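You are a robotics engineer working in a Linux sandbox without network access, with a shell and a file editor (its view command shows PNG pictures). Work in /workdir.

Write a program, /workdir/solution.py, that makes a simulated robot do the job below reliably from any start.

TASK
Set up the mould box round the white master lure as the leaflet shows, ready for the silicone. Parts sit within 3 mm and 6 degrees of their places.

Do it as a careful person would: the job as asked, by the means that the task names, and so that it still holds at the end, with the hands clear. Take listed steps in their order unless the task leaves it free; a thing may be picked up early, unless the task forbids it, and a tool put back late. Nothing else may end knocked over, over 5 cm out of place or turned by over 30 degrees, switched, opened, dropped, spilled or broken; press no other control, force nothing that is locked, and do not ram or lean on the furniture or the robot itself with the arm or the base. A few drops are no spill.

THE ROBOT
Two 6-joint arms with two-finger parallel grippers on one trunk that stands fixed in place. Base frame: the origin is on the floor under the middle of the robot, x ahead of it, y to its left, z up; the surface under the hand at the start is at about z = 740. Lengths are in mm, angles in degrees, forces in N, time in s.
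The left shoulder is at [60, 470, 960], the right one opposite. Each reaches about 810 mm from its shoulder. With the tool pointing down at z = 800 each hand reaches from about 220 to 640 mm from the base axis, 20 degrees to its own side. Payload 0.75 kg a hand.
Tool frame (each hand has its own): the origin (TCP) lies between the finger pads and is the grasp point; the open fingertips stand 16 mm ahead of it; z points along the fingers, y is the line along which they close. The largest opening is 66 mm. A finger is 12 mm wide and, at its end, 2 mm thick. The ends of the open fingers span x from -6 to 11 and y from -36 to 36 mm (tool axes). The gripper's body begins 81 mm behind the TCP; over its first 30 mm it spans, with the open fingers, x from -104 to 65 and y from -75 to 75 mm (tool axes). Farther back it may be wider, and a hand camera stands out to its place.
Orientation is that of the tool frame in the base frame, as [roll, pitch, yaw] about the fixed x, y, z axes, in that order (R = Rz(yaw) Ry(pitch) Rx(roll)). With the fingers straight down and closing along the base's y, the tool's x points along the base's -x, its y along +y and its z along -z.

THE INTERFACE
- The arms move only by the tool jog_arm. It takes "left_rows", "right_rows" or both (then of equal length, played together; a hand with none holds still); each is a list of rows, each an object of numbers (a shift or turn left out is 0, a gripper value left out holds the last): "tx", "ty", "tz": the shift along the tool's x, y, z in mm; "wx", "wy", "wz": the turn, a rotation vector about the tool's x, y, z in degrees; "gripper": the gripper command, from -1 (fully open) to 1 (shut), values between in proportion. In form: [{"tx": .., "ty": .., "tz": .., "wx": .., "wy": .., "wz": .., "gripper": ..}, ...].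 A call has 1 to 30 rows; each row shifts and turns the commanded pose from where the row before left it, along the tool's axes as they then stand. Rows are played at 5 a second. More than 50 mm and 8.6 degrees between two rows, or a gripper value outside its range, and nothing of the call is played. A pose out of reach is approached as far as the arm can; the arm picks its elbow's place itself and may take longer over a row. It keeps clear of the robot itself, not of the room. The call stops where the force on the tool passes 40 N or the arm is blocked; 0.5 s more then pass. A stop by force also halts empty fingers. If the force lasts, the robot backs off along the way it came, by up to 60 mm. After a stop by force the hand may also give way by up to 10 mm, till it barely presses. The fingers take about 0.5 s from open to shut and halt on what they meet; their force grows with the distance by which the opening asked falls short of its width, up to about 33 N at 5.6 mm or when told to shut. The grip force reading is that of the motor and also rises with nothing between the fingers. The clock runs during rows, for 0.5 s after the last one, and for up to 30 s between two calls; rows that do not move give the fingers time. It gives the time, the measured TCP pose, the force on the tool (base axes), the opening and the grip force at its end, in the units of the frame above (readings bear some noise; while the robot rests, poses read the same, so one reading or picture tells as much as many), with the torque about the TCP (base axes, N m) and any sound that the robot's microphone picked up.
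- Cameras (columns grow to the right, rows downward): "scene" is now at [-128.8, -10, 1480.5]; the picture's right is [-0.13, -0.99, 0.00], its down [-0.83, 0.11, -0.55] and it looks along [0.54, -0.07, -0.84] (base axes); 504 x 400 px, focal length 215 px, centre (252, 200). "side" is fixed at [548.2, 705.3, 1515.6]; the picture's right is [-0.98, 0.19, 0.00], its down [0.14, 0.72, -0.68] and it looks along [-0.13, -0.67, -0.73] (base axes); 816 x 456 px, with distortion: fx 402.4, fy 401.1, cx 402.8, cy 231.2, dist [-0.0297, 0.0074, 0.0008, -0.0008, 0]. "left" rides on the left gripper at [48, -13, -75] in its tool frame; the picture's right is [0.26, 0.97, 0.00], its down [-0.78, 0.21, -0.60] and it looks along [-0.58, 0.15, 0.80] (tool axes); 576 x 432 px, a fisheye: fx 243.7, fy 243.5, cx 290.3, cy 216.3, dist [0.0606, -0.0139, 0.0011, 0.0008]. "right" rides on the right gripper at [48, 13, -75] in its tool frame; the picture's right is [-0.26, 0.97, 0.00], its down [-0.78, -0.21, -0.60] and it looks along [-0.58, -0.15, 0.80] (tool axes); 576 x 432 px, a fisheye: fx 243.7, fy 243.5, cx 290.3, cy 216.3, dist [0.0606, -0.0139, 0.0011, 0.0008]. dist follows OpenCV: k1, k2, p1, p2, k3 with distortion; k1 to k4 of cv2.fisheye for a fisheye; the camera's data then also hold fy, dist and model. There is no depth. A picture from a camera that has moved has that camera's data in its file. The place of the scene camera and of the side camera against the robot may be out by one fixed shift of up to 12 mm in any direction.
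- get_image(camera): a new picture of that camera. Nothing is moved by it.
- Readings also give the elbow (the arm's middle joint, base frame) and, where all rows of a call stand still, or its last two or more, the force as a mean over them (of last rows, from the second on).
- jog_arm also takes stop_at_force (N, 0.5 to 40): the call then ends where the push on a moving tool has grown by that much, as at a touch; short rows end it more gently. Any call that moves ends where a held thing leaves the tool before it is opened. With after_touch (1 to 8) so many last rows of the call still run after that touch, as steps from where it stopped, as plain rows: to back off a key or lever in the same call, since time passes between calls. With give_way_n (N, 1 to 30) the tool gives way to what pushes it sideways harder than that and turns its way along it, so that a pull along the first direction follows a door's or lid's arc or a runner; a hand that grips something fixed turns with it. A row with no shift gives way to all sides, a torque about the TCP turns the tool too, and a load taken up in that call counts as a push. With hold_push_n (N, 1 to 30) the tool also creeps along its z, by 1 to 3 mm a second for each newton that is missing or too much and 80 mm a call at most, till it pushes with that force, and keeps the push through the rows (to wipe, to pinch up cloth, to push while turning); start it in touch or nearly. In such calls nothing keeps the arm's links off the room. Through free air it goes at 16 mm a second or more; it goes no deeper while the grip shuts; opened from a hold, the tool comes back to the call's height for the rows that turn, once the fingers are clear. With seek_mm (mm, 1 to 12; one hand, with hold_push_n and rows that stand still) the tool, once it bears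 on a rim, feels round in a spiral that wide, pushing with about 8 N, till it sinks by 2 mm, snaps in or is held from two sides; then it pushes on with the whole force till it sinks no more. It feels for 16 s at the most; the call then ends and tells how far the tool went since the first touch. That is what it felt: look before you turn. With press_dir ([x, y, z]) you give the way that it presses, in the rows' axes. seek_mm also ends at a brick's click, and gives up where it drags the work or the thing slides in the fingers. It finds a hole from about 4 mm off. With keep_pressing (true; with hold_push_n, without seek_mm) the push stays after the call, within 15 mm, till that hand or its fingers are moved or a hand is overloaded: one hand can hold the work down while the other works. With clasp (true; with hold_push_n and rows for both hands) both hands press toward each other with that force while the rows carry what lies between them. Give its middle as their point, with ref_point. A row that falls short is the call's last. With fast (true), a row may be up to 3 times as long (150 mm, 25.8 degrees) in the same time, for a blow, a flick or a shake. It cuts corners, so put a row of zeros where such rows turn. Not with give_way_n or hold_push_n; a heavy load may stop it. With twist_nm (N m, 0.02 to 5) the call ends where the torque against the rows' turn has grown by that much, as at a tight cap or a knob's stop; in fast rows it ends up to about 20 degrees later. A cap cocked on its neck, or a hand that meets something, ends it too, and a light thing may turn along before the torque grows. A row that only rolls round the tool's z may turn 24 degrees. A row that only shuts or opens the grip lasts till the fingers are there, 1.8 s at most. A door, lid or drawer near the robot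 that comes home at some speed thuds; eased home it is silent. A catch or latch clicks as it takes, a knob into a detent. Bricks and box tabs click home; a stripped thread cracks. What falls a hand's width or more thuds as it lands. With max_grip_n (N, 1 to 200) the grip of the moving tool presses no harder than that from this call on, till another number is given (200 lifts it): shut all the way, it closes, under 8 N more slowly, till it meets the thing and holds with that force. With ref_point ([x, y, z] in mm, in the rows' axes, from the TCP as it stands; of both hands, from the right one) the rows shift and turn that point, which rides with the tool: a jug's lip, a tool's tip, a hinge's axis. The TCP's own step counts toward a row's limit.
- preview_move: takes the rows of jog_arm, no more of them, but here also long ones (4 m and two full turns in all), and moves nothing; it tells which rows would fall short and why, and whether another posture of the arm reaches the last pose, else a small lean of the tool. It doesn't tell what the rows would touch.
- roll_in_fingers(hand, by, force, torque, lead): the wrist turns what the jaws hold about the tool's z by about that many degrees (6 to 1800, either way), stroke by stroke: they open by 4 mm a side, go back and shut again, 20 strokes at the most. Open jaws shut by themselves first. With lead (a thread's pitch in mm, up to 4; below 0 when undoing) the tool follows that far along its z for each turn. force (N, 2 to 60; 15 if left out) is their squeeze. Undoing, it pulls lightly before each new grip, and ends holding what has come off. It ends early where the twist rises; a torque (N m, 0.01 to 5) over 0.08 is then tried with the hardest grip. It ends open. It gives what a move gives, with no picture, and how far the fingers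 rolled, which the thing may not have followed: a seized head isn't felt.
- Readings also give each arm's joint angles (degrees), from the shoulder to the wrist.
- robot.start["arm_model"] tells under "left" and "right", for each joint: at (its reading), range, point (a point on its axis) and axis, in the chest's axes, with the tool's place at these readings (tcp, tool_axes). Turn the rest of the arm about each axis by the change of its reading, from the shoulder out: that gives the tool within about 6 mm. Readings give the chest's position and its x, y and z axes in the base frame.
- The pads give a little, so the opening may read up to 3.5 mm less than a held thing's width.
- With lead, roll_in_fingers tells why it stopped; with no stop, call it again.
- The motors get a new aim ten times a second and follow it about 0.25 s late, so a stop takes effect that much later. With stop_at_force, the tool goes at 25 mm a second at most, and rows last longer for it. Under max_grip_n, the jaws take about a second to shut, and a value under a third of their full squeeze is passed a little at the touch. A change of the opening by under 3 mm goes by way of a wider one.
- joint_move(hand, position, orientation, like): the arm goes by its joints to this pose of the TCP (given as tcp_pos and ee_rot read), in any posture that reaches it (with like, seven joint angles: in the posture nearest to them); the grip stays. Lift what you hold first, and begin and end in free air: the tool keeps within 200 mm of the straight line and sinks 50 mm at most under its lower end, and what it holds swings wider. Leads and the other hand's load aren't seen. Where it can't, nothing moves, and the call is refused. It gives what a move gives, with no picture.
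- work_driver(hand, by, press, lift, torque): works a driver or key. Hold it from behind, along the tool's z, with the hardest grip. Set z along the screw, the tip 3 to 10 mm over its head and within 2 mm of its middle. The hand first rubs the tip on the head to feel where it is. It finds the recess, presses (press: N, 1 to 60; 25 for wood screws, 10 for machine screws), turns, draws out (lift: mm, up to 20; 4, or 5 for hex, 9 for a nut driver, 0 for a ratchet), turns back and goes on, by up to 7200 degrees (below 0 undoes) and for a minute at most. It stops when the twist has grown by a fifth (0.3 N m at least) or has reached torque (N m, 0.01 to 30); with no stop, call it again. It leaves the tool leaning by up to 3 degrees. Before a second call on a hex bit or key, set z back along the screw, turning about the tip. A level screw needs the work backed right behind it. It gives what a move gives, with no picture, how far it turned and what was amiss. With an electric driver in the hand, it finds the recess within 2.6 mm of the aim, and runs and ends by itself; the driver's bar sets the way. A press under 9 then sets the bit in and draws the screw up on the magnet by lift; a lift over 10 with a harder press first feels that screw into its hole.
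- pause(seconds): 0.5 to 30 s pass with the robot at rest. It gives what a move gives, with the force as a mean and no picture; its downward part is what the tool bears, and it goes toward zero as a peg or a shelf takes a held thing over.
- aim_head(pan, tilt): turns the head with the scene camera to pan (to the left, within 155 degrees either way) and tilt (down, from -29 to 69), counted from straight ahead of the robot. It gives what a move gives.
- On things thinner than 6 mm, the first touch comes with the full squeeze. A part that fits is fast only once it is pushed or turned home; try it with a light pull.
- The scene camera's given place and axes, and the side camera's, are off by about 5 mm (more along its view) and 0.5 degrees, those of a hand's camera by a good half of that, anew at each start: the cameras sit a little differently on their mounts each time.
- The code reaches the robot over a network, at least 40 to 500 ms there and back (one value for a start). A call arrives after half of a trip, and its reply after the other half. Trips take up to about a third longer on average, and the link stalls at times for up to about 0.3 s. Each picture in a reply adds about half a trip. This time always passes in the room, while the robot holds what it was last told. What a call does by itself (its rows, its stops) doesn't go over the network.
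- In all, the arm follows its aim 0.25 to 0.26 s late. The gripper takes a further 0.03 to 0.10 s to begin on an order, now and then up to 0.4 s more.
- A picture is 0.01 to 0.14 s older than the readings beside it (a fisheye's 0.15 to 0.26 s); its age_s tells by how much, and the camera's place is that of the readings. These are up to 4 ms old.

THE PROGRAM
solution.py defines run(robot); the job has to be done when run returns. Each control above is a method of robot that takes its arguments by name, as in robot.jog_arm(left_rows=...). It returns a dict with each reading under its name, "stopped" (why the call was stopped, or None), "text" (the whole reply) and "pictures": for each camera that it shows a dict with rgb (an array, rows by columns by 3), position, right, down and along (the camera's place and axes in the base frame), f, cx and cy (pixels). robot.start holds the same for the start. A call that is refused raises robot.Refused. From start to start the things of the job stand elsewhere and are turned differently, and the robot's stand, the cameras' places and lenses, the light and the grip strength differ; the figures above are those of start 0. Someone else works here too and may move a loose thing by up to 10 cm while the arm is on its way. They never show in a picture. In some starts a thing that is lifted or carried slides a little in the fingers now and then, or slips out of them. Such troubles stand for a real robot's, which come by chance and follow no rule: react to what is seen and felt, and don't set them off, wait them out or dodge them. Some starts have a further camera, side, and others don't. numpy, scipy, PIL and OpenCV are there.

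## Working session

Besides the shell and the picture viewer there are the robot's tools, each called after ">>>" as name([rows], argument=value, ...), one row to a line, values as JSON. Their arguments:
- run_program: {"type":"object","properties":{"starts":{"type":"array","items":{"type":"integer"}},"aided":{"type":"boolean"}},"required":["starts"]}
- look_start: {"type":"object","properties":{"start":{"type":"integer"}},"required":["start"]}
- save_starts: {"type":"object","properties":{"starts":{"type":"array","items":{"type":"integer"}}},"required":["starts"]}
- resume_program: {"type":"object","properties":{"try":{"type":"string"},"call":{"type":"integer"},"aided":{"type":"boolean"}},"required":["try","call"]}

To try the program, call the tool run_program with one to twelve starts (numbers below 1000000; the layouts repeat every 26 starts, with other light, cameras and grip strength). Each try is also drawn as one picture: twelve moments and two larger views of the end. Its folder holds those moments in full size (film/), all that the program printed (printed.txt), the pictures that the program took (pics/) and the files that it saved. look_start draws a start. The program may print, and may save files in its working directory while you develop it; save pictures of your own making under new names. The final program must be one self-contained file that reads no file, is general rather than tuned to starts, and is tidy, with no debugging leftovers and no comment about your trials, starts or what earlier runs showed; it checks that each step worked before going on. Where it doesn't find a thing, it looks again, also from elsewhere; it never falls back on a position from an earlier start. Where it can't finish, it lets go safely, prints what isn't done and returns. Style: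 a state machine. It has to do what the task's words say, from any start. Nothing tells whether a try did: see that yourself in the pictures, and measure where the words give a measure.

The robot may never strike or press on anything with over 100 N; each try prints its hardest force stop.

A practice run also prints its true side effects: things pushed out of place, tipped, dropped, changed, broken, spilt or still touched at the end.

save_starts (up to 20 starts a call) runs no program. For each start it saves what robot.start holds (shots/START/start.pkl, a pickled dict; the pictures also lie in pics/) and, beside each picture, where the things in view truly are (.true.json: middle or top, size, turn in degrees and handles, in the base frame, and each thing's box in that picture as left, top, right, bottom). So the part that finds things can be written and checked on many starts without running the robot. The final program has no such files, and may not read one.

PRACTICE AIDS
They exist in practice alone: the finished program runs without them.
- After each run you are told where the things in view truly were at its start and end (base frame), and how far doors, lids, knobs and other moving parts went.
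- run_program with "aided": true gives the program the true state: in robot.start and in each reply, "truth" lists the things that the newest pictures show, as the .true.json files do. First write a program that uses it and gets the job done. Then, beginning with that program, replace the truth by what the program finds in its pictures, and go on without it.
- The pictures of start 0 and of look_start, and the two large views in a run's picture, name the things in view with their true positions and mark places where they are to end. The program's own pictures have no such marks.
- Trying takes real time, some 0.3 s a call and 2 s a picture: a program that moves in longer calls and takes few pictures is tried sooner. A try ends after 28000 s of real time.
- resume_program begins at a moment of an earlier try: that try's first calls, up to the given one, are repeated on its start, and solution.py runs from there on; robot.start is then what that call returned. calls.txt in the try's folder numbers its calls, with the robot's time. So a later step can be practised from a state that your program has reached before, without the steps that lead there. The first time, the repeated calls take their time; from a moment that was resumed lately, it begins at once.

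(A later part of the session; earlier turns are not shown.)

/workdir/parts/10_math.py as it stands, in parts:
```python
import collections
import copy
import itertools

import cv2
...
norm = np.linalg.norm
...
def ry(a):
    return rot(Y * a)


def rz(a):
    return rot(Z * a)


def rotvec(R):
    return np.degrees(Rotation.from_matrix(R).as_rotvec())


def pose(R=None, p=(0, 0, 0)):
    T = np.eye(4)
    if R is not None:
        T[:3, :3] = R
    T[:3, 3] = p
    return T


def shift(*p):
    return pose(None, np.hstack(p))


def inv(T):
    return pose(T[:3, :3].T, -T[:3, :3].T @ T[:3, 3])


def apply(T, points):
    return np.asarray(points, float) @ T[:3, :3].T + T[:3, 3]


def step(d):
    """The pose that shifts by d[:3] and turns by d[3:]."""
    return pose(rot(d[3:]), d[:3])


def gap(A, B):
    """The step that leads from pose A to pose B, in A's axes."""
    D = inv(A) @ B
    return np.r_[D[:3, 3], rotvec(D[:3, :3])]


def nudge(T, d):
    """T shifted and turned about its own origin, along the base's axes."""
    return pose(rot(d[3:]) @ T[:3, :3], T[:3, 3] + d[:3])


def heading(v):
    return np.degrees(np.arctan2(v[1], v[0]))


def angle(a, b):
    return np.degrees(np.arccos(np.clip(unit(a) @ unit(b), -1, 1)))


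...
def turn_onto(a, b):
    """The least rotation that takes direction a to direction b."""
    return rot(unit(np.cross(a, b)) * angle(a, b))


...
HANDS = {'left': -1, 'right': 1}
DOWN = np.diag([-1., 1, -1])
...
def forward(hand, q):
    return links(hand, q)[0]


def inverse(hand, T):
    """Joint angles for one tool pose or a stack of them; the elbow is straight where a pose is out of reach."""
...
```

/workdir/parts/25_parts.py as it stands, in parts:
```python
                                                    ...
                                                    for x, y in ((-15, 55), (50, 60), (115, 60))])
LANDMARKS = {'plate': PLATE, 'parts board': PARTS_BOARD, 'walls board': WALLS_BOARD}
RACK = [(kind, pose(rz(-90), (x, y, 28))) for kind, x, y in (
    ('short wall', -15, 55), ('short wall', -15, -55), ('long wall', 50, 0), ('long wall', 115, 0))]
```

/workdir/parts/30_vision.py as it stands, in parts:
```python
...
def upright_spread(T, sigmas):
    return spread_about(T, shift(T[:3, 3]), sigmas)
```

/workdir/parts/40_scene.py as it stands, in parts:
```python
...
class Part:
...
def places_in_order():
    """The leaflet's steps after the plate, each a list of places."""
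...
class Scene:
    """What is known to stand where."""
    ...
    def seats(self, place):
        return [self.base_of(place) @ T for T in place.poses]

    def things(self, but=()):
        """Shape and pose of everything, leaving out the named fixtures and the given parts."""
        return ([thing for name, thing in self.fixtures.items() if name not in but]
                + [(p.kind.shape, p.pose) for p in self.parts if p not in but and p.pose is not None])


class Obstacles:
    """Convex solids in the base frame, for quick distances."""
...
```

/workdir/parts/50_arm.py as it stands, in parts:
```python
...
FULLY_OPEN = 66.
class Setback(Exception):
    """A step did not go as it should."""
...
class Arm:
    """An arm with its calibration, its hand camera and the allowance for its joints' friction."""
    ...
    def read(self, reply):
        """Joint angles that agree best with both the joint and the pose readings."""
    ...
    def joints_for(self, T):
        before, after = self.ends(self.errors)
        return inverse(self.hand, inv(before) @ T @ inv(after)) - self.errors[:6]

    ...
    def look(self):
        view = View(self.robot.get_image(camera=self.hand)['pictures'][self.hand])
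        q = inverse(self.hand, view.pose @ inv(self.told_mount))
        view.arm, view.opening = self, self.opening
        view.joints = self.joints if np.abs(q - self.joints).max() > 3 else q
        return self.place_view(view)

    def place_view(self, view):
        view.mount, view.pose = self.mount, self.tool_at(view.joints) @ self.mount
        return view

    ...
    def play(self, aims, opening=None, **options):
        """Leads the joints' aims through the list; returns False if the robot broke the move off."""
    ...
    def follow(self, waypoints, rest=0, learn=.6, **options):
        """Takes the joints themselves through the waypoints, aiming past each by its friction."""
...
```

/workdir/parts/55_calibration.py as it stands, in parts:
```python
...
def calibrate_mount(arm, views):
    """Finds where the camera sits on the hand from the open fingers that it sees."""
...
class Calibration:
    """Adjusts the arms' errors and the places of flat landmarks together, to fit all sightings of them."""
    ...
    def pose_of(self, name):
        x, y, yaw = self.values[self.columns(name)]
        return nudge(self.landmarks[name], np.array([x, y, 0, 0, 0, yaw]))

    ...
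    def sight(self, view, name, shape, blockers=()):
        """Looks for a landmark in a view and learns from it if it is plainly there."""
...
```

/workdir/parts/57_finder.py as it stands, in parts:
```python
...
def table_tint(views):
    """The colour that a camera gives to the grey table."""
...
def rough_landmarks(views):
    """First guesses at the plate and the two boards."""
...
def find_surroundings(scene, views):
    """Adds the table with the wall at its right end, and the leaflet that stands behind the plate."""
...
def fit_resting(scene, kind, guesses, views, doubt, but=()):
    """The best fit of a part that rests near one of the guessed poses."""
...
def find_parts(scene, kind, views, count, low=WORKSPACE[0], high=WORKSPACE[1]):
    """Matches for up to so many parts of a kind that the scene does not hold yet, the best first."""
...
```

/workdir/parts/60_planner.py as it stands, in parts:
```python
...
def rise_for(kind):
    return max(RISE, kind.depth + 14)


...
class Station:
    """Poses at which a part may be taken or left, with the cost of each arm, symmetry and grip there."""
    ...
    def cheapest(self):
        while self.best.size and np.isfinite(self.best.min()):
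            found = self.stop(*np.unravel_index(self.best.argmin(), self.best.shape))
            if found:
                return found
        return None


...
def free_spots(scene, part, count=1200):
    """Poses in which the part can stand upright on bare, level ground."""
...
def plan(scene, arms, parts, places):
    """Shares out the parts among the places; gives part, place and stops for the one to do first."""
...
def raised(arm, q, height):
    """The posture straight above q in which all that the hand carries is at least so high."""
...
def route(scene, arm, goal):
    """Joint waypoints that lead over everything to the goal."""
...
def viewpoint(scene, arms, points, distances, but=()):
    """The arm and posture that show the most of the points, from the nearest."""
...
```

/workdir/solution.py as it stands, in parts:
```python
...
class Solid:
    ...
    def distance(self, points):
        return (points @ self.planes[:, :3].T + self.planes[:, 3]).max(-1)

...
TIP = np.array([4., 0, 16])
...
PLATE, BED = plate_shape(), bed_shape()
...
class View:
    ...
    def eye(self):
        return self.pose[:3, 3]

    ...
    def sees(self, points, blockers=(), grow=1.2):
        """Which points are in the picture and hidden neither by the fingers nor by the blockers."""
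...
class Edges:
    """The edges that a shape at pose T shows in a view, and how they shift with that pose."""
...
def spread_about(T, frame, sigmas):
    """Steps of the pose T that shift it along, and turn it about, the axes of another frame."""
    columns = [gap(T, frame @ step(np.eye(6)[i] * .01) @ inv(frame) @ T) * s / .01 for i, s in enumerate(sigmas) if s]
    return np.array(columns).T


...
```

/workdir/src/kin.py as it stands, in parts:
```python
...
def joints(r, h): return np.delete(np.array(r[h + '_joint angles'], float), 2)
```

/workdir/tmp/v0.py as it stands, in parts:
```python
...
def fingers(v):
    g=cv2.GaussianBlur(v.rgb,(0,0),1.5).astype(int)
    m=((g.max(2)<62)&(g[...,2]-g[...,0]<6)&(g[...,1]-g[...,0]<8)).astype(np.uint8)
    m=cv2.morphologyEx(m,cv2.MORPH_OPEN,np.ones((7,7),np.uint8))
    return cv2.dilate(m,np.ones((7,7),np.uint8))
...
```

```bash
cd /workdir && python3 - <<'E'
p='parts/50_arm.py'; s=open(p).read()
s=s.rstrip()+'''

    def slide(self, tool, **options):
        """Takes the tool straight to a pose."""
        start = self.tool
        way = gap(start, tool)
        count = 1 + int(max(norm(way[:3]) / 12, norm(way[3:]) / 6))
        return self.follow([self.joints_for(start @ step(way * (i + 1) / count)) for i in range(count)], **options)

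    def grip(self, opening):
        self.play([self.aim] * 3, opening)

    def settle(self, q):
        """Goes by the joints to a posture, after which the aim is known again."""
        T = forward(self.hand, q)
        self.read(self.robot.joint_move(hand=self.hand, position=T[:3, 3].tolist(), like=np.insert(q, 2, 0).tolist(),
                                        orientation=Rotation.from_matrix(T[:3, :3]).as_euler('xyz', degrees=True).tolist()))
        self.aim, self.sag, self.sense = q.copy(), np.zeros(6), np.zeros(6)

    def feel(self, force, reach):
        """Presses straight down and feels round for the way in."""
        down = -forward(self.hand, self.aim)[2, :3]
        self.read(self.robot.jog_arm(**{self.hand + '_rows': [{'tx': 0}] * 5}, hold_push_n=force, seek_mm=reach, press_dir=down.tolist()))
        self.aim, self.sag, self.sense = self.joints.copy(), np.zeros(6), np.zeros(6)


'''
open(p,'w').write(s)
p='parts/10_math.py'; s=open(p).read()
s=s.replace('import copy\n','import copy\nimport enum\n'); open(p,'w').write(s)
E
cat > parts/70_job.py <<'E'
# ---------------------------------------------------------------- the job

State = enum.Enum('State', 'SURVEY CHOOSE SEARCH APPROACH GRASP CARRY SEAT SET_DOWN CHECK RECOVER FINISH DONE')
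FIRST_LOOKS = ((300, 470, 960, 0, -5), (500, 460, 940, 0, 5), (540, 300, 950, 0, 15), (470, 150, 940, 10, 10),
               (330, 170, 950, 10, -5), (390, 320, 940, 0, -5))
COUNTS = collections.Counter(place.kind.name for places in places_in_order() for place in places)


def misfit(kind, T, seat):
    """The shift, and the turn about its middle, that bring a part to the nearest form of its seat."""
    if kind.name == 'peg':
        return np.r_[seat[:3, 3] - T[:3, 3], rotvec(turn_onto(T[:3, 2], seat[:3, 2]))]
    turn = min((rotvec((seat @ S)[:3, :3] @ T[:3, :3].T) for S in kind.symmetries), key=norm)
    return np.r_[seat[:3, 3] - T[:3, 3], turn]


class Job:
    def __init__(self, robot):
        self.robot, self.scene = robot, Scene()
        self.arms = [Arm(robot, hand) for hand in HANDS]
        self.arm, self.part, self.place, self.stops = self.arms[0], None, None, []
        self.drift, self.setbacks, self.wanted = np.eye(4), 0, None

    def run(self):
        state = State.SURVEY
        while state is not State.DONE:
            try:
                state = getattr(self, state.name.lower())()
            except (Setback, self.robot.Refused) as trouble:
                print(f'{state.name}: {trouble}')
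                self.setbacks += 1
                state = State.DONE if state is State.FINISH else State.RECOVER if self.setbacks < 14 else State.FINISH

    # ---- moving and looking

    def travel(self, arm, tool, opening=None):
        for other in self.arms:
            if other is not arm:
                self.park(other)
        if not arm.follow(route(self.scene, arm, arm.joints_for(tool)), rest=1, opening=opening):
            raise Setback('the arm was stopped on its way')

    def park(self, arm):
        if np.abs(arm.joints - arm.home).max() > 5:
            arm.follow(route(self.scene, arm, arm.home))

    def slide(self, tool, **options):
        if not self.arm.slide(tool, **options):
            raise Setback('the hand met something')

    def look_at(self, points, distances, arms=None, but=()):
        found = viewpoint(self.scene, arms or self.arms, points, distances, but)
        if not found:
            raise Setback('there is no place to look from')
        self.travel(*found, FULLY_OPEN)
        return found[0].look()

    def sight_all(self, views):
        def share(pair):
            view, name = pair
            T = self.calibration.pose_of(name)
            seen = Edges(view.arm.place_view(view), LANDMARKS[name], T, most=2000).count / len(LANDMARKS[name].creases)
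            return seen / norm(view.eye - T[:3, 3]) * (2 if name == 'plate' else 1) * (seen > .2)

        pairs = sorted(filter(share, itertools.product(views, LANDMARKS)), key=share, reverse=True)
        for _ in range(2):
            walls = [(KINDS[kind].shape, self.calibration.pose_of('walls board') @ T) for kind, T in RACK]
            pairs = [(view, name) for view, name in pairs if not self.calibration.sight(view, name, LANDMARKS[name], walls)]
        self.scene.fixtures.update({name: (shape, self.calibration.pose_of(name)) for name, shape in LANDMARKS.items()})

    def anchor(self, view):
        """Finds the plate in a view; the drift then leads from the scene to where this arm sees it."""
        plate, arm = self.scene.fixtures['plate'][1], view.arm
        held = [(arm.part.kind.shape, view.tool @ arm.hold)] if arm.part else []
        for scale, tries in ((1, 1), (3, 3)):
            blockers = held + [(shape, self.drift @ T) for shape, T in self.scene.things(['plate', 'room', arm.part])]
            T = self.drift @ plate
            match = locate(PLATE, T, [view], upright_spread(T, scale * np.array([2.5, 2.5, 1.5, .5, .5, .7])), blockers, tries)
            if match.score > .5 and match.count > 40:
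                self.drift = match.pose @ inv(plate)
                return True
        return False

    def check_hold(self, view):
        """Measures how the part lies in the fingers."""
        arm = self.arm
        T = view.tool @ arm.hold
        if arm.opening < max(self.stops[0].width - 6, .5):
            raise Setback('the part is no longer in the fingers')
        matches = []
        for sigmas in ((1, .3, 1, .7, 2, 1), (4, .5, 5, 2, 10, 4)):
            matches.append(locate(arm.part.kind.shape, T, [view], spread_about(T, view.tool @ shift(TIP), sigmas), tries=2))
        match = matches[matches[1].score > matches[0].score + .08]
        if match.score > .3:
            arm.hold = inv(view.tool) @ match.pose

    # ---- the states

    def survey(self):
        views = []
        for arm in self.arms:
            arm.settle(arm.home)
        for arm in self.arms:
            own, side = [], HANDS[arm.hand]
            for x, y, z, yaw, lean in FIRST_LOOKS:
                arm.follow([inverse(arm.hand, pose(rz(side * yaw) @ ry(-lean) @ DOWN, (x, -side * y, z)))], rest=1)
                own.append(arm.look())
            arm.follow([arm.home])
            calibrate_mount(arm, own)
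            arm.tint = table_tint([arm.place_view(view) for view in own])
            views += own
        self.calibration = Calibration(self.arms, rough_landmarks(views))
        self.sight_all(views)
        find_surroundings(self.scene, [view.arm.place_view(view) for view in views])
        self.scene.parts = [Part(kind, self.scene.fixtures['walls board'][1] @ T) for kind, T in RACK]
        for arm in self.arms:
            for _ in range(2):
                views.append(self.look_at(apply(self.scene.fixtures['plate'][1], PLATE.creases[::8, :3]), (200, 280), [arm], ['plate']))
                self.sight_all(views[-1:])
        points = apply(self.scene.fixtures['room'][1], list(itertools.product(range(15, 480, 35), range(100, 1150, 35), [22])))
        points = points[Obstacles(self.scene.things()).distance(points) > 10]
        for _ in range(6):
            seen = sum(view.sees(points, self.scene.things()) * np.minimum(300 / norm(points - view.eye, axis=1), 1) ** 4 for view in views)
            if (seen < .8).sum() < 6:
                break
            views.append(self.look_at(points[seen < .8], (220, 280)))
            self.sight_all(views[-1:])
        views = [view.arm.place_view(view) for view in views]
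        self.scene.parts = [Part(kind, self.scene.fixtures['walls board'][1] @ T) for kind, T in RACK]
        for name in ('bed', 'lure', 'wedge', 'peg', 'post'):
            self.scene.parts += [Part(name, match.pose) for match in find_parts(self.scene, KINDS[name], views, COUNTS[name])]
        return State.CHOOSE

    def choose(self):
        for places in self.scene.steps:
            places = [place for place in places if not place.part]
            if places:
                break
        else:
            return State.FINISH
        self.wanted = places[0].kind
        parts = [part for part in self.scene.parts if part.kind is self.wanted and not part.place]
        if not parts:
            return State.SEARCH
        found = plan(self.scene, self.arms, parts, places)
        if not found:
            self.scene.parts.remove(parts[0])
            raise Setback(f'no way was found to move the {self.wanted.name}')
        self.part, self.place, self.stops, _ = found
        self.arm = self.stops[0].arm
        return State.APPROACH

    def search(self):
        kind, views = self.wanted, []
        missing = COUNTS[kind.name] - sum(part.kind is kind for part in self.scene.parts)
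        points = apply(self.scene.fixtures['room'][1], list(itertools.product(range(15, 500, 35), range(60, 1170, 35), [25])))
        points = points[Obstacles(self.scene.things()).distance(points) > 10]
        if self.part and self.part.kind is kind:
            near = points[norm(points - self.part.pose[:3, 3], axis=1)[:] < 130]
            for _ in range(2):
                views.append(self.look_at(near, (220, 280)))
        while True:
            found = find_parts(self.scene, kind, views, missing) if views else []
            if found:
                self.scene.parts += [Part(kind.name, match.pose) for match in found]
                return State.CHOOSE
            if len(views) > 10:
                raise Setback(f'a {kind.name} was not found')
            for _ in range(3):
                seen = sum(view.sees(points, self.scene.things()) * np.minimum(300 / norm(points - view.eye, axis=1), 1) ** 4 for view in views) + 0 * points[:, 0]
                views.append(self.look_at(points[seen <= max(.5, np.percentile(seen, 20))], (240, 300)))

    def approach(self):
        arm, part, stop = self.arm, self.part, self.stops[0]
        self.travel(arm, shift(0, 0, RISE) @ stop.pose @ stop.grip, stop.opening)
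        view = arm.look()
        match = fit_resting(self.scene, part.kind, [part.pose], [view], 3, [part])
        if match.score < .4:
            self.scene.parts.remove(part)
            print(f'The {part.kind.name} is not where it was.')
            return State.SEARCH
        moved = misfit(part.kind, part.pose, match.pose)
        self.stops[0] = stop._replace(pose=nudge(part.pose, moved) @ inv(part.pose) @ stop.pose)
        part.pose = nudge(part.pose, moved)
        return State.GRASP if norm(moved[:3]) < 5 and norm(moved[3:]) < 12 else State.CHOOSE

    def grasp(self):
        arm, part, stop = self.arm, self.part, self.stops[0]
        tool = stop.pose @ stop.grip
        self.slide(shift(0, 0, 22) @ tool)
        self.slide(tool, rest=1)
        for _ in range(2):
            if norm(apply(arm.tool, TIP) - apply(tool, TIP)) > 1.3:
                self.slide(tool, rest=1)
        view = arm.look()
        match = locate(part.kind.shape, part.pose, [view], upright_spread(part.pose, (1.5, 1.5, .5, .5, .5, 1)), self.scene.things([part]))
        seen = (match.pose if match.score > .4 else part.pose) @ inv(part.pose) @ stop.pose
        arm.grip(0)
        if not max(stop.width - 6, .5) < arm.opening < stop.width + 5:
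            raise Setback(f'the {part.kind.name} was not gripped')
        off = gap(shift(TIP), inv(arm.tool) @ seen @ stop.grip @ shift(TIP)) * (1, 0, 1, 0, 1, 0)
        arm.part, arm.hold = part, shift(TIP) @ step(off) @ shift(-TIP) @ inv(stop.grip)
        self.slide(shift(0, 0, rise_for(part.kind) if part.kind.depth < 20 else 30) @ arm.tool, rest=1)
        self.check_hold(arm.look())
        return State.CARRY

    def carry(self):
        arm, part = self.arm, self.part
        around, held = Obstacles(self.scene.things([part])), (inv(arm.hold), self.stops[0].width)
        seating = len(self.stops) == 2
        stop = Station(part.kind, self.scene.seats(self.place) if seating else [self.stops[1].pose], [arm], around, LEAVING, held).cheapest()
        if not stop:
            seating, stop = False, Station(part.kind, free_spots(self.scene, part), [arm], around, LEAVING, held).cheapest()
        if not stop:
            raise Setback(f'there is nowhere to put the {part.kind.name}')
        self.stops[1], self.drift = stop, np.eye(4)
        self.travel(arm, shift(0, 0, rise_for(part.kind)) @ stop.pose @ stop.grip)
        return State.SEAT if seating else State.SET_DOWN

    def observe_seat(self):
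        """How far the held part is from its seat, by a new picture."""
        view = self.arm.look()
        self.check_hold(view)
        if not self.anchor(view):
            raise Setback('the plate was not seen')
        return misfit(self.part.kind, view.tool @ self.arm.hold, self.drift @ self.stops[1].pose)

    def put(self, T, height, **options):
        """Brings the held part to a height over the pose."""
        arm = self.arm
        now = arm.tool @ arm.hold
        return arm.slide(nudge(now, misfit(arm.part.kind, now, shift(0, 0, height) @ T)) @ inv(arm.hold), **options)

    def seat(self):
        arm, kind, seat = self.arm, self.part.kind, self.stops[1].pose
        self.observe_seat()
        for attempt in range(3):
            self.put(self.drift @ seat, kind.depth + 4, rest=1)
            for _ in range(3):
                off = self.observe_seat()
                if norm(off[:2]) < .7:
                    break
                self.put(self.drift @ seat, kind.depth + 3.5, rest=1)
            self.put(self.drift @ seat, max(kind.depth - 9, -3), rest=2, learn=0)
            off = self.observe_seat()
            if -off[2] > kind.depth - min(3, kind.depth * .55):
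                arm.feel(8, 3)
                off = self.observe_seat()
            elif kind.depth > 6:
                self.put(self.drift @ seat, -3, rest=2, learn=0)
                off = self.observe_seat()
            if -off[2] < 1.5 and norm(off[:2]) < 2:
                break
        self.part.pose = seat
        self.let_go()
        return State.CHECK

    def set_down(self):
        arm, spot = self.arm, self.stops[1].pose
        self.check_hold(arm.look())
        self.put(spot, 4, rest=1)
        self.put(spot, -1.5, rest=2, learn=0)
        self.part.pose, self.place = arm.tool @ arm.hold, None
        self.let_go()
        return State.CHECK

    def let_go(self):
        arm = self.arm
        arm.grip(self.stops[1].opening)
        arm.part = None
        self.slide(shift(0, 0, RISE) @ arm.tool, rest=1)
        arm.settle(arm.joints)

    def check(self):
        part, place, view = self.part, self.place, self.arm.look()
        if not place:
            match = fit_resting(self.scene, part.kind, [part.pose], [view], 3, [part])
            if match.score < .4:
                self.scene.parts.remove(part)
                raise Setback(f'the {part.kind.name} did not stay where it was set down')
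            part.pose = match.pose
            return State.CHOOSE
        self.anchor(view)
        view.pose = inv(self.drift) @ view.pose
        match = locate(part.kind.shape, part.pose, [view], upright_spread(part.pose, (2, 2, 1, 2, 2, 2)), self.scene.things([part]), tries=2)
        off = misfit(part.kind, match.pose, part.pose)
        if match.score < .35:
            self.scene.parts.remove(part)
            raise Setback(f'the {part.kind.name} did not stay in its place')
        part.pose = match.pose
        if norm(off[:3]) > 2.5 or norm(off[3:]) > 5:
            raise Setback(f'the {part.kind.name} does not sit right')
        part.place, place.part = place, part
        return State.CHOOSE

    def recover(self):
        arm = self.arm
        if arm.part:
            if arm.opening > .5:
                arm.part.pose = arm.tool @ arm.hold
            self.scene.parts.remove(arm.part)
            arm.part = None
        if 'room' not in self.scene.fixtures:
            return State.SURVEY
        arm.grip(min(FULLY_OPEN, arm.opening + 8))
        arm.follow([raised(arm, arm.joints, CRUISE)])
        arm.settle(arm.joints)
        return State.CHOOSE

    def finish(self):
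        for arm in self.arms:
            self.park(arm)
        for place in self.scene.places:
            if not place.part:
                print(f'Not done: a {place.kind.name} is not in its place.')
        return State.DONE


def run(robot):
    Job(robot).run()
E
cat > parts/90_dev.py <<'E'


# ================================================================ DEV ONLY
import pickle, time, os, sys, traceback
np.set_printoptions(suppress=True, linewidth=220, precision=1, floatmode='fixed')
DEV = dict(limit=1500, skip=())
_LOG, _EV, _S = open('log.txt', 'w', buffering=1), [], dict(clock=0, truth=[], calls=0, pics=0, job=None, t0=time.time())
_NAMES = {'parting bed': 'bed', 'master lure': 'lure', 'sprue wedge': 'wedge', 'brass key peg': 'peg', 'grooved corner post': 'post',
          'long mould wall': 'long wall', 'short mould wall': 'short wall', 'mould plate': 'plate'}
_SH = {id(k.shape): n for n, k in KINDS.items()} | {id(s): n for n, s in LANDMARKS.items()} | {id(ROOM): 'room', id(LEAFLET): 'leaflet'}
def _note(*a): print('%6.1f c%d' % (_S['clock'], _S['calls']), *a, file=_LOG)
class _Stop(Exception): pass
class _Proxy:
    def __init__(s, r): s.r, s.start, s.Refused = r, r.start, r.Refused
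    def __getattr__(s, n):
        def call(**k):
            if _S['clock'] > DEV['limit']: raise _Stop()
            r = getattr(s.r, n)(**k); _S['calls'] += 1; _S['clock'] = r.get('clock', _S['clock']); _S['truth'] = r.get('truth') or _S['truth']
            if n == 'get_image': _S['pics'] += 1
            if r.get('stopped') or 'seek_mm' in k or 'short by' in r['text'] or 'heard' in r['text'] or 'sound' in r['text']:
                _note('   !', n, r.get('stopped'), ' / '.join(l for l in r['text'].split('\n') if not l.startswith(('left_', 'right_', 'chest', 'head', 'clock', 'truth')))[:420])
            _EV.append(('call', _S['calls'], n, {a: b for a, b in k.items() if 'rows' not in a}, {a: b for a, b in r.items() if a not in ('pictures', 'text')}))
            return r
        return call
def _true(name, T):
    c = [t for t in _S['truth'] if _NAMES.get(t['name']) == name]
    return min(c, key=lambda t: norm(T[:3, 3] - t['centre'])) if c else None
def _rel(name, T):
    """truth of a part against its seat, in the true plate's frame"""
    t, p, P = _true(name, T), _true('plate', T), _S['job'].scene.fixtures['plate'][1]
    if not t or not p: return 'T?'
    return 'TRUE %s t%d' % (np.array(t['centre']) - p['centre'] - (T[:3, 3] - P[:3, 3]), t['tilt'])
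_look = Arm.look
def _look2(s):
    v = _look(s); v.n = _S['pics']; v.call = _S['calls']
    _EV.append(('view', v.n, s.hand, v.joints, v.opening, v.pose.copy(), s.mount, s.tint, cv2.imencode('.jpg', v.rgb, [1, 96])[1], (v.focal, v.centre, v.dist), _S['truth'])); return v
Arm.look = _look2
_locate = locate
def locate(shape, T, views, spread, blockers=(), tries=1):
    m = _locate(shape, T, views, spread, blockers, tries)
    if len(views) == 1 and hasattr(views[0], 'n'): _EV.append(('match', views[0].n, _SH.get(id(shape)), T, m.pose, m.score, m.count, views[0].pose.copy(), spread)); _S['m', _SH.get(id(shape))] = m
    return m
def _wrap(name, after):
    f = getattr(Job, name)
    def g(s, *a, **k):
        _S['job'] = s
        try: r = f(s, *a, **k)
        except Setback as e:
            if name.upper() in State.__members__: _note(name.upper(), 'SETBACK', e, 'p%d' % _S['pics'])
            raise
        after(s, r); return r
    setattr(Job, name, g)
def _sc(n): m = _S.get(('m', n)); return '%.2f/%d' % (m.score, m.count) if m else '-'
def _survey(s, r):
    _note('SURVEY', 'p%d' % _S['pics'], len(s.calibration.sightings), 'sightings', s.calibration.values[:30], 'real %.0f' % (time.time() - _S['t0']), os.cpu_count())
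    for n, (_, T) in s.scene.fixtures.items(): _note('  ', n, T[:3, 3], '%.1f' % heading(T[:, 0]))
    _note('  ', *['%s %s t%.0f;' % (p.kind.name, p.pose[:3, 3].round().astype(int), angle(p.pose[:3, 2], Z)) for p in s.scene.parts])
    _EV.append(('scene', {n: T for n, (_, T) in s.scene.fixtures.items()}, [(p.kind.name, p.pose) for p in s.scene.parts], s.calibration.values))
    s.scene.steps = [st for st in s.scene.steps if st[0].kind.name not in DEV['skip']]
def _choose(s, r):
    if r is State.APPROACH: _note('CHOOSE', s.part.kind.name, s.part.pose[:3, 3], '->', s.place.poses[0][:2, 3], *['%s tilt%.0f o%.0f%s' % (x.arm.hand[0], angle((x.pose @ x.grip)[:3, 2], -Z) * np.sign(-(x.pose @ x.grip)[2, 0]), x.opening, apply(x.grip, TIP).round().astype(int)) for x in s.stops])
def _hold(s): return gap(shift(TIP), s.arm.hold @ s.stops[0].grip @ shift(TIP))
def _approach(s, r):
    t = _true(s.part.kind.name, s.part.pose); _note('APPROACH', r.name, 'p%d' % _S['pics'], _sc(s.part.kind.name), s.part.pose[:3, 3], t and t['centre'])
_wrap('survey', _survey); _wrap('choose', _choose); _wrap('approach', _approach)
_wrap('check_hold', lambda s, r: _S.__setitem__('hold', 'hold %s %s o%.1f' % (_hold(s), _sc(s.part.kind.name), s.arm.opening)))
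_wrap('grasp', lambda s, r: _note('GRASP', 'p%d' % _S['pics'], _S['hold'], 'F', s.arm.reply[s.arm.hand + '_grasp_force']))
_wrap('observe_seat', lambda s, r: _note('  obs p%d' % _S['pics'], -r, _sc('plate'), _S['hold'], _rel(s.part.kind.name, s.stops[1].pose)))
for _n in ('search', 'carry', 'seat', 'set_down', 'recover', 'finish'): _wrap(_n, lambda s, r, n=_n: n in ('carry', 'seat') or _note(n.upper(), r and r.name, 'p%d' % _S['pics']))
_wrap('check', lambda s, r: _note('CHECK', 'p%d' % _S['pics'], _sc(s.part.kind.name), -misfit(s.part.kind, s.part.pose, s.stops[1].pose), _rel(s.part.kind.name, s.stops[1].pose)))
def run(robot):
    try: Job(_Proxy(robot)).run()
    except _Stop: _note('TIME UP')
    except Exception: _note(traceback.format_exc()); print(traceback.format_exc()[-600:])
    finally:
        pickle.dump(_EV, open('ev.pkl', 'wb')); j = _S['job']
        print('placed', sum(p.part is not None for p in j.scene.places), 'clock', _S['clock'], 'real %.0f cpu %.0f' % (time.time() - _S['t0'], time.process_time()), 'pics', _S['pics'])
E
cat > build.sh <<'E'
#!/bin/bash
cd /workdir; if [ "$1" = final ]; then cat parts/[0-8]*.py > solution.py; else cat parts/[0-9]*.py > solution.py; echo "DEV.update($1)" >> solution.py; fi; python3 -m py_compile solution.py && wc -l solution.py
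E
chmod +x build.sh; ./build.sh "limit=260"
```

```text
1745 solution.py
```

>>> run_program(starts=[0,5], aided=true)

```text
start 0: the program ran to its end; ended at 91 s after 46 calls; force stops 0; side effects: mould bed is still touched; picture: runs/009_start0/film.png
truly, at the start (base frame, mm): mould plate middle [434.0, -88.0, 751.0], turned 149.0 degrees; parting bed middle [428.0, 194.0, 757.0], turned -38.0 degrees; master lure middle [657.0, 262.0, 749.0], turned -94.0 degrees; sprue wedge middle [520.0, 436.0, 750.0], turned -47.0 degrees; brass key peg middle [624.0, 387.0, 750.0], turned 13.0 degrees; brass key peg middle [286.0, 145.0, 750.0], turned -148.0 degrees; brass key peg middle [427.0, 386.0, 759.0], turned -154.0 degrees; brass key peg middle [612.0, -20.0, 750.0], turned 73.0 degrees; grooved corner post middle [275.0, -436.0, 771.0], turned -167.0 degrees; grooved corner post middle [651.0, -303.0, 750.0], turned -153.0 degrees; grooved corner post middle [329.0, -302.0, 780.0], turned -87.0 degrees; grooved corner post middle [659.0, -342.0, 771.0], turned 110.0 degrees; long mould wall middle [579.0, -389.0, 777.0], turned -83.0 degrees; long mould wall middle [515.0, -397.0, 777.0], turned -83.0 degrees; short mould wall middle [443.0, -351.0, 777.0], turned -83.0 degrees; short mould wall middle [457.0, -460.0, 777.0], turned -83.0 degrees
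truly, at the end (base frame, mm): mould plate middle [434.0, -88.0, 751.0], turned 149.0 degrees; parting bed middle [429.0, 193.0, 801.0], turned -38.0 degrees; master lure middle [657.0, 262.0, 749.0], turned -94.0 degrees; sprue wedge middle [520.0, 436.0, 750.0], turned -47.0 degrees; brass key peg middle [624.0, 387.0, 750.0], turned 13.0 degrees; brass key peg middle [286.0, 145.0, 750.0], turned -148.0 degrees; brass key peg middle [427.0, 386.0, 759.0], turned -154.0 degrees; brass key peg middle [612.0, -20.0, 750.0], turned 73.0 degrees; grooved corner post middle [275.0, -436.0, 771.0], turned -167.0 degrees; grooved corner post middle [651.0, -303.0, 750.0], turned -153.0 degrees; grooved corner post middle [329.0, -302.0, 780.0], turned -87.0 degrees; grooved corner post middle [659.0, -342.0, 771.0], turned 110.0 degrees; long mould wall middle [579.0, -389.0, 777.0], turned -83.0 degrees; long mould wall middle [515.0, -397.0, 777.0], turned -83.0 degrees; short mould wall middle [443.0, -351.0, 777.0], turned -83.0 degrees; short mould wall middle [457.0, -460.0, 777.0], turned -83.0 degrees
y", line 1375, in run
    state = getattr(self, state.name.lower())()
  File "solution.py", line 1714, in g
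    try: r = f(s, *a, **k)
             ~^^^^^^^^^^^^
  File "solution.py", line 1551, in grasp
    self.check_hold(arm.look())
    ~~~~~~~~~~~~~~~^^^^^^^^^^^^
  File "solution.py", line 1714, in g
    try: r = f(s, *a, **k)
             ~^^^^^^^^^^^^
  File "solution.py", line 1440, in check_hold
    match = matches[matches[1].score > matches[0].score + .08]
            ~~~~~~~^^^^^^^^^^^^^^^^^^^^^^^^^^^^^^^^^^^^^^^^^^^
TypeError: list indices must be integers or slices, not numpy.bool

placed 0 clock 90.9 real 122 cpu 28 pics 19

start 5: the program ran to its end; ended at 110 s after 51 calls; force stops 0; side effects: mould bed is still touched; picture: runs/009_start5/film.png
truly, at the start (base frame, mm): mould plate middle [346.0, -80.0, 751.0], turned -95.0 degrees; parting bed middle [366.0, 312.0, 757.0], turned 82.0 degrees; master lure middle [513.0, 129.0, 753.0], turned 113.0 degrees; sprue wedge middle [459.0, -92.0, 750.0], turned 119.0 degrees; brass key peg middle [574.0, 309.0, 759.0], turned 148.0 degrees; brass key peg middle [574.0, 358.0, 759.0], turned -169.0 degrees; brass key peg middle [610.0, 95.0, 750.0], turned 105.0 degrees; brass key peg middle [610.0, 143.0, 750.0], turned 157.0 degrees; grooved corner post middle [428.0, -520.0, 771.0], turned -174.0 degrees; grooved corner post middle [515.0, -124.0, 771.0], turned 73.0 degrees; grooved corner post middle [625.0, -196.0, 771.0], turned -68.0 degrees; grooved corner post middle [496.0, -449.0, 780.0], turned -53.0 degrees; long mould wall middle [597.0, -361.0, 777.0], turned -90.0 degrees; long mould wall middle [532.0, -360.0, 777.0], turned -90.0 degrees; short mould wall middle [467.0, -305.0, 777.0], turned -90.0 degrees; short mould wall middle [467.0, -415.0, 777.0],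 turned -90.0 degrees
truly, at the end (base frame, mm): mould plate middle [346.0, -80.0, 751.0], turned -95.0 degrees; parting bed middle [362.0, 312.0, 799.0], turned 82.0 degrees; master lure middle [513.0, 129.0, 753.0], turned 113.0 degrees; sprue wedge middle [459.0, -92.0, 750.0], turned 119.0 degrees; brass key peg middle [574.0, 309.0, 759.0], turned 148.0 degrees; brass key peg middle [574.0, 358.0, 759.0], turned -169.0 degrees; brass key peg middle [610.0, 95.0, 750.0], turned 105.0 degrees; brass key peg middle [610.0, 143.0, 750.0], turned 157.0 degrees; grooved corner post middle [428.0, -520.0, 771.0], turned -174.0 degrees; grooved corner post middle [515.0, -124.0, 771.0], turned 73.0 degrees; grooved corner post middle [625.0, -196.0, 771.0], turned -68.0 degrees; grooved corner post middle [496.0, -449.0, 780.0], turned -53.0 degrees; long mould wall middle [597.0, -361.0, 777.0], turned -90.0 degrees; long mould wall middle [532.0, -360.0, 777.0], turned -90.0 degrees; short mould wall middle [467.0, -305.0, 777.0], turned -90.0 degrees; short mould wall middle [467.0, -415.0, 777.0], turned -90.0 degrees
y", line 1375, in run
    state = getattr(self, state.name.lower())()
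  File "solution.py", line 1714, in g
    try: r = f(s, *a, **k)
             ~^^^^^^^^^^^^
  File "solution.py", line 1551, in grasp
    self.check_hold(arm.look())
    ~~~~~~~~~~~~~~~^^^^^^^^^^^^
  File "solution.py", line 1714, in g
    try: r = f(s, *a, **k)
             ~^^^^^^^^^^^^
  File "solution.py", line 1440, in check_hold
    match = matches[matches[1].score > matches[0].score + .08]
            ~~~~~~~^^^^^^^^^^^^^^^^^^^^^^^^^^^^^^^^^^^^^^^^^^^
TypeError: list indices must be integers or slices, not numpy.bool

placed 0 clock 109.4 real 143 cpu 28 pics 20
```

```bash
cd /workdir && sed -i 's/match = matches\[matches\[1\].score > matches\[0\].score + .08\]/match = matches[1] if matches[1].score > matches[0].score + .08 else matches[0]/' parts/70_job.py && sed -i 's/print(traceback.format_exc()\[-600:\])/print(traceback.format_exc()[-150:])/' parts/90_dev.py && cat runs/009_start0/log.txt | head -12; ./build.sh "limit=900"
```

```text
  56.6 c37 SURVEY p16 25 sightings [-1.1 -0.0  0.1  2.3  0.5  1.1  0.0  0.5  1.0 -0.0 -0.1  0.0  0.4  0.3 -0.0 -0.1  0.8 -0.1  0.6 -0.6 -0.9 -0.0 -0.5  1.2  0.1 -0.6 -0.0 -0.9  0.1 -0.3] real 95 2
  56.6 c37    plate [435.6 -86.0 751.2] 149.7
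  56.6 c37    parts board [452.8 268.8 749.0] 0.3
  56.6 c37    walls board [ 468.5 -402.4  749.0] 7.5
  56.6 c37    room [ 249.0 -646.3  740.0] 0.2
  56.6 c37    leaflet [703.3 -80.4 740.0] 8.0
  56.6 c37    short wall [ 446 -350  777] t0; short wall [ 461 -459  777] t0; long wall [ 518 -396  777] t0; long wall [ 583 -387  777] t0; bed [428 196 756] t0; lure [658 266 750] t4; wedge [518 439 750] t0; peg [623 389 751] t0; peg [614 -18 750] t0; peg [426 387 760] t3; peg [286 146 750] t0; post [ 332 -301  780] t0; post [ 278 -436  771] t0; post [ 662 -340  771] t0;
  56.6 c37 CHOOSE bed [427.7 195.5 756.4] -> [0.0 0.0] l tilt-25 o66[ 0  0 -1] l tilt-25 o66[ 0  0 -1]
  84.8 c40 APPROACH GRASP p17 0.96/371 [427.9 195.3 757.1] [428.0, 194.0, 757.0]
  90.9 c46 Traceback (most recent call last):
  File "solution.py", line 1739, in run
    try: Job(_Proxy(robot)).run()
1745 solution.py
```

>>> run_program(starts=[0,5,8], aided=true)

```text
start 0: the program ran to its end; ended at 904 s after 476 calls; force stops 0; side effects: none; picture: runs/010_start0/film.png
truly, at the start (base frame, mm): mould plate middle [434.0, -88.0, 751.0], turned 149.0 degrees; parting bed middle [428.0, 194.0, 757.0], turned -38.0 degrees; master lure middle [657.0, 262.0, 749.0], turned -94.0 degrees; sprue wedge middle [520.0, 436.0, 750.0], turned -47.0 degrees; brass key peg middle [624.0, 387.0, 750.0], turned 13.0 degrees; brass key peg middle [286.0, 145.0, 750.0], turned -148.0 degrees; brass key peg middle [427.0, 386.0, 759.0], turned -154.0 degrees; brass key peg middle [612.0, -20.0, 750.0], turned 73.0 degrees; grooved corner post middle [275.0, -436.0, 771.0], turned -167.0 degrees; grooved corner post middle [651.0, -303.0, 750.0], turned -153.0 degrees; grooved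 corner post middle [329.0, -302.0, 780.0], turned -87.0 degrees; grooved corner post middle [659.0, -342.0, 771.0], turned 110.0 degrees; long mould wall middle [579.0, -389.0, 777.0], turned -83.0 degrees; long mould wall middle [515.0, -397.0, 777.0], turned -83.0 degrees; short mould wall middle [443.0, -351.0, 777.0], turned -83.0 degrees; short mould wall middle [457.0, -460.0, 777.0], turned -83.0 degrees
truly, at the end (base frame, mm): mould plate middle [433.0, -84.0, 751.0], turned 150.0 degrees; parting bed middle [433.0, -84.0, 768.0], turned 150.0 degrees; master lure middle [439.0, -89.0, 777.0], turned 150.0 degrees; sprue wedge middle [360.0, -42.0, 780.0], turned 150.0 degrees; brass key peg middle [355.0, 12.0, 767.0], turned 25.0 degrees; brass key peg middle [510.0, -108.0, 778.0], turned 178.0 degrees; brass key peg middle [385.0, -34.0, 778.0], turned -141.0 degrees; brass key peg middle [491.0, -141.0, 778.0], turned 108.0 degrees; grooved corner post middle [275.0, -436.0, 771.0], turned -167.0 degrees; grooved corner post middle [651.0, -303.0, 750.0], turned -153.0 degrees; grooved corner post middle [329.0, -302.0, 780.0], turned -87.0 degrees; grooved corner post middle [659.0, -342.0, 771.0], turned 110.0 degrees; long mould wall middle [579.0, -389.0, 777.0], turned -83.0 degrees; long mould wall middle [515.0, -397.0, 777.0], turned -83.0 degrees; short mould wall middle [443.0, -351.0, 777.0], turned -83.0 degrees; short mould wall middle [457.0, -460.0, 777.0], turned -83.0 degrees
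SEAT: the plate was not seen
SEARCH: a peg was not found
SEARCH: a peg was not found
SEARCH: a peg was not found
SEARCH: a peg was not found
placed 6 clock 904.2 real 1235 cpu 64 pics 174

start 5: the program ran to its end; ended at 904 s after 334 calls; force stops 0; side effects: none; picture: runs/010_start5/film.png
truly, at the start (base frame, mm): mould plate middle [346.0, -80.0, 751.0], turned -95.0 degrees; parting bed middle [366.0, 312.0, 757.0], turned 82.0 degrees; master lure middle [513.0, 129.0, 753.0], turned 113.0 degrees; sprue wedge middle [459.0, -92.0, 750.0], turned 119.0 degrees; brass key peg middle [574.0, 309.0, 759.0], turned 148.0 degrees; brass key peg middle [574.0, 358.0, 759.0], turned -169.0 degrees; brass key peg middle [610.0, 95.0, 750.0], turned 105.0 degrees; brass key peg middle [610.0, 143.0, 750.0], turned 157.0 degrees; grooved corner post middle [428.0, -520.0, 771.0], turned -174.0 degrees; grooved corner post middle [515.0, -124.0, 771.0], turned 73.0 degrees; grooved corner post middle [625.0, -196.0, 771.0], turned -68.0 degrees; grooved corner post middle [496.0, -449.0, 780.0], turned -53.0 degrees; long mould wall middle [597.0, -361.0, 777.0], turned -90.0 degrees; long mould wall middle [532.0, -360.0, 777.0], turned -90.0 degrees; short mould wall middle [467.0, -305.0, 777.0], turned -90.0 degrees; short mould wall middle [467.0, -415.0, 777.0], turned -90.0 degrees
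truly, at the end (base frame, mm): mould plate middle [346.0, -80.0, 751.0], turned -95.0 degrees; parting bed middle [347.0, -77.0, 770.0], turned -95.0 degrees; master lure middle [513.0, 129.0, 753.0], turned 113.0 degrees; sprue wedge middle [459.0, -92.0, 750.0], turned 119.0 degrees; brass key peg middle [574.0, 309.0, 759.0], turned 148.0 degrees; brass key peg middle [574.0, 358.0, 759.0], turned -169.0 degrees; brass key peg middle [610.0, 95.0, 750.0], turned 105.0 degrees; brass key peg middle [610.0, 143.0, 750.0], turned 157.0 degrees; grooved corner post middle [428.0, -520.0, 771.0], turned -174.0 degrees; grooved corner post middle [515.0, -124.0, 771.0], turned 73.0 degrees; grooved corner post middle [625.0, -196.0, 771.0], turned -68.0 degrees; grooved corner post middle [496.0, -449.0, 780.0], turned -53.0 degrees; long mould wall middle [597.0, -361.0, 777.0], turned -90.0 degrees; long mould wall middle [532.0, -360.0, 777.0], turned -90.0 degrees; short mould wall middle [467.0, -305.0, 777.0], turned -90.0 degrees; short mould wall middle [467.0, -415.0, 777.0], turned -90.0 degrees
SEAT: the plate was not seen
SEARCH: a bed was not found
SEARCH: a bed was not found
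SEARCH: a bed was not found
SEARCH: a bed was not found
SEARCH: a bed was not found
SEARCH: a bed was not found
SEARCH: a bed was not found
SEARCH: a bed was not found
placed 0 clock 903.7 real 1036 cpu 81 pics 115

start 8: the program ran to its end; ended at 904 s after 317 calls; force stops 0; side effects: none; picture: runs/010_start8/film.png
truly, at the start (base frame, mm): mould plate middle [472.0, -35.0, 751.0], turned -93.0 degrees; parting bed middle [331.0, -25.0, 748.0], turned 75.0 degrees; master lure middle [430.0, 307.0, 758.0], turned -88.0 degrees; sprue wedge middle [374.0, 174.0, 759.0], turned -77.0 degrees; brass key peg middle [380.0, 120.0, 750.0], turned -20.0 degrees; brass key peg middle [355.0, 383.0, 759.0], turned 45.0 degrees; brass key peg middle [487.0, 225.0, 759.0], turned -155.0 degrees; brass key peg middle [457.0, 128.0, 750.0], turned 101.0 degrees; grooved corner post middle [599.0, -56.0, 771.0], turned 148.0 degrees; grooved corner post middle [575.0, -226.0, 771.0], turned 154.0 degrees; grooved corner post middle [408.0, -464.0, 780.0], turned 95.0 degrees; grooved corner post middle [481.0, -522.0, 750.0], turned 4.0 degrees; long mould wall middle [568.0, -363.0, 777.0], turned -90.0 degrees; long mould wall middle [503.0, -363.0, 777.0], turned -90.0 degrees; short mould wall middle [438.0, -308.0, 777.0], turned -90.0 degrees; short mould wall middle [438.0, -418.0, 777.0], turned -90.0 degrees
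truly, at the end (base frame, mm): mould plate middle [472.0, -35.0, 751.0], turned -93.0 degrees; parting bed middle [472.0, -35.0, 771.0], turned 86.0 degrees; master lure middle [430.0, 307.0, 758.0], turned -88.0 degrees; sprue wedge middle [374.0, 174.0, 759.0], turned -77.0 degrees; brass key peg middle [380.0, 120.0, 750.0], turned -20.0 degrees; brass key peg middle [355.0, 383.0, 759.0], turned 45.0 degrees; brass key peg middle [487.0, 225.0, 759.0], turned -155.0 degrees; brass key peg middle [457.0, 128.0, 750.0], turned 101.0 degrees; grooved corner post middle [599.0, -56.0, 771.0], turned 148.0 degrees; grooved corner post middle [575.0, -226.0, 771.0], turned 154.0 degrees; grooved corner post middle [408.0, -464.0, 780.0], turned 95.0 degrees; grooved corner post middle [481.0, -522.0, 750.0], turned 4.0 degrees; long mould wall middle [568.0, -363.0, 777.0], turned -90.0 degrees; long mould wall middle [503.0, -363.0, 777.0], turned -90.0 degrees; short mould wall middle [438.0, -308.0, 777.0], turned -90.0 degrees; short mould wall middle [438.0, -418.0, 777.0], turned -90.0 degrees
SEAT: the plate was not seen
SEARCH: a bed was not found
SEARCH: a bed was not found
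SEARCH: a bed was not found
SEARCH: a bed was not found
SEARCH: a bed was not found
SEARCH: a bed was not found
SEARCH: a bed was not found
SEARCH: a bed was not found
placed 0 clock 903.9 real 1012 cpu 76 pics 108
```

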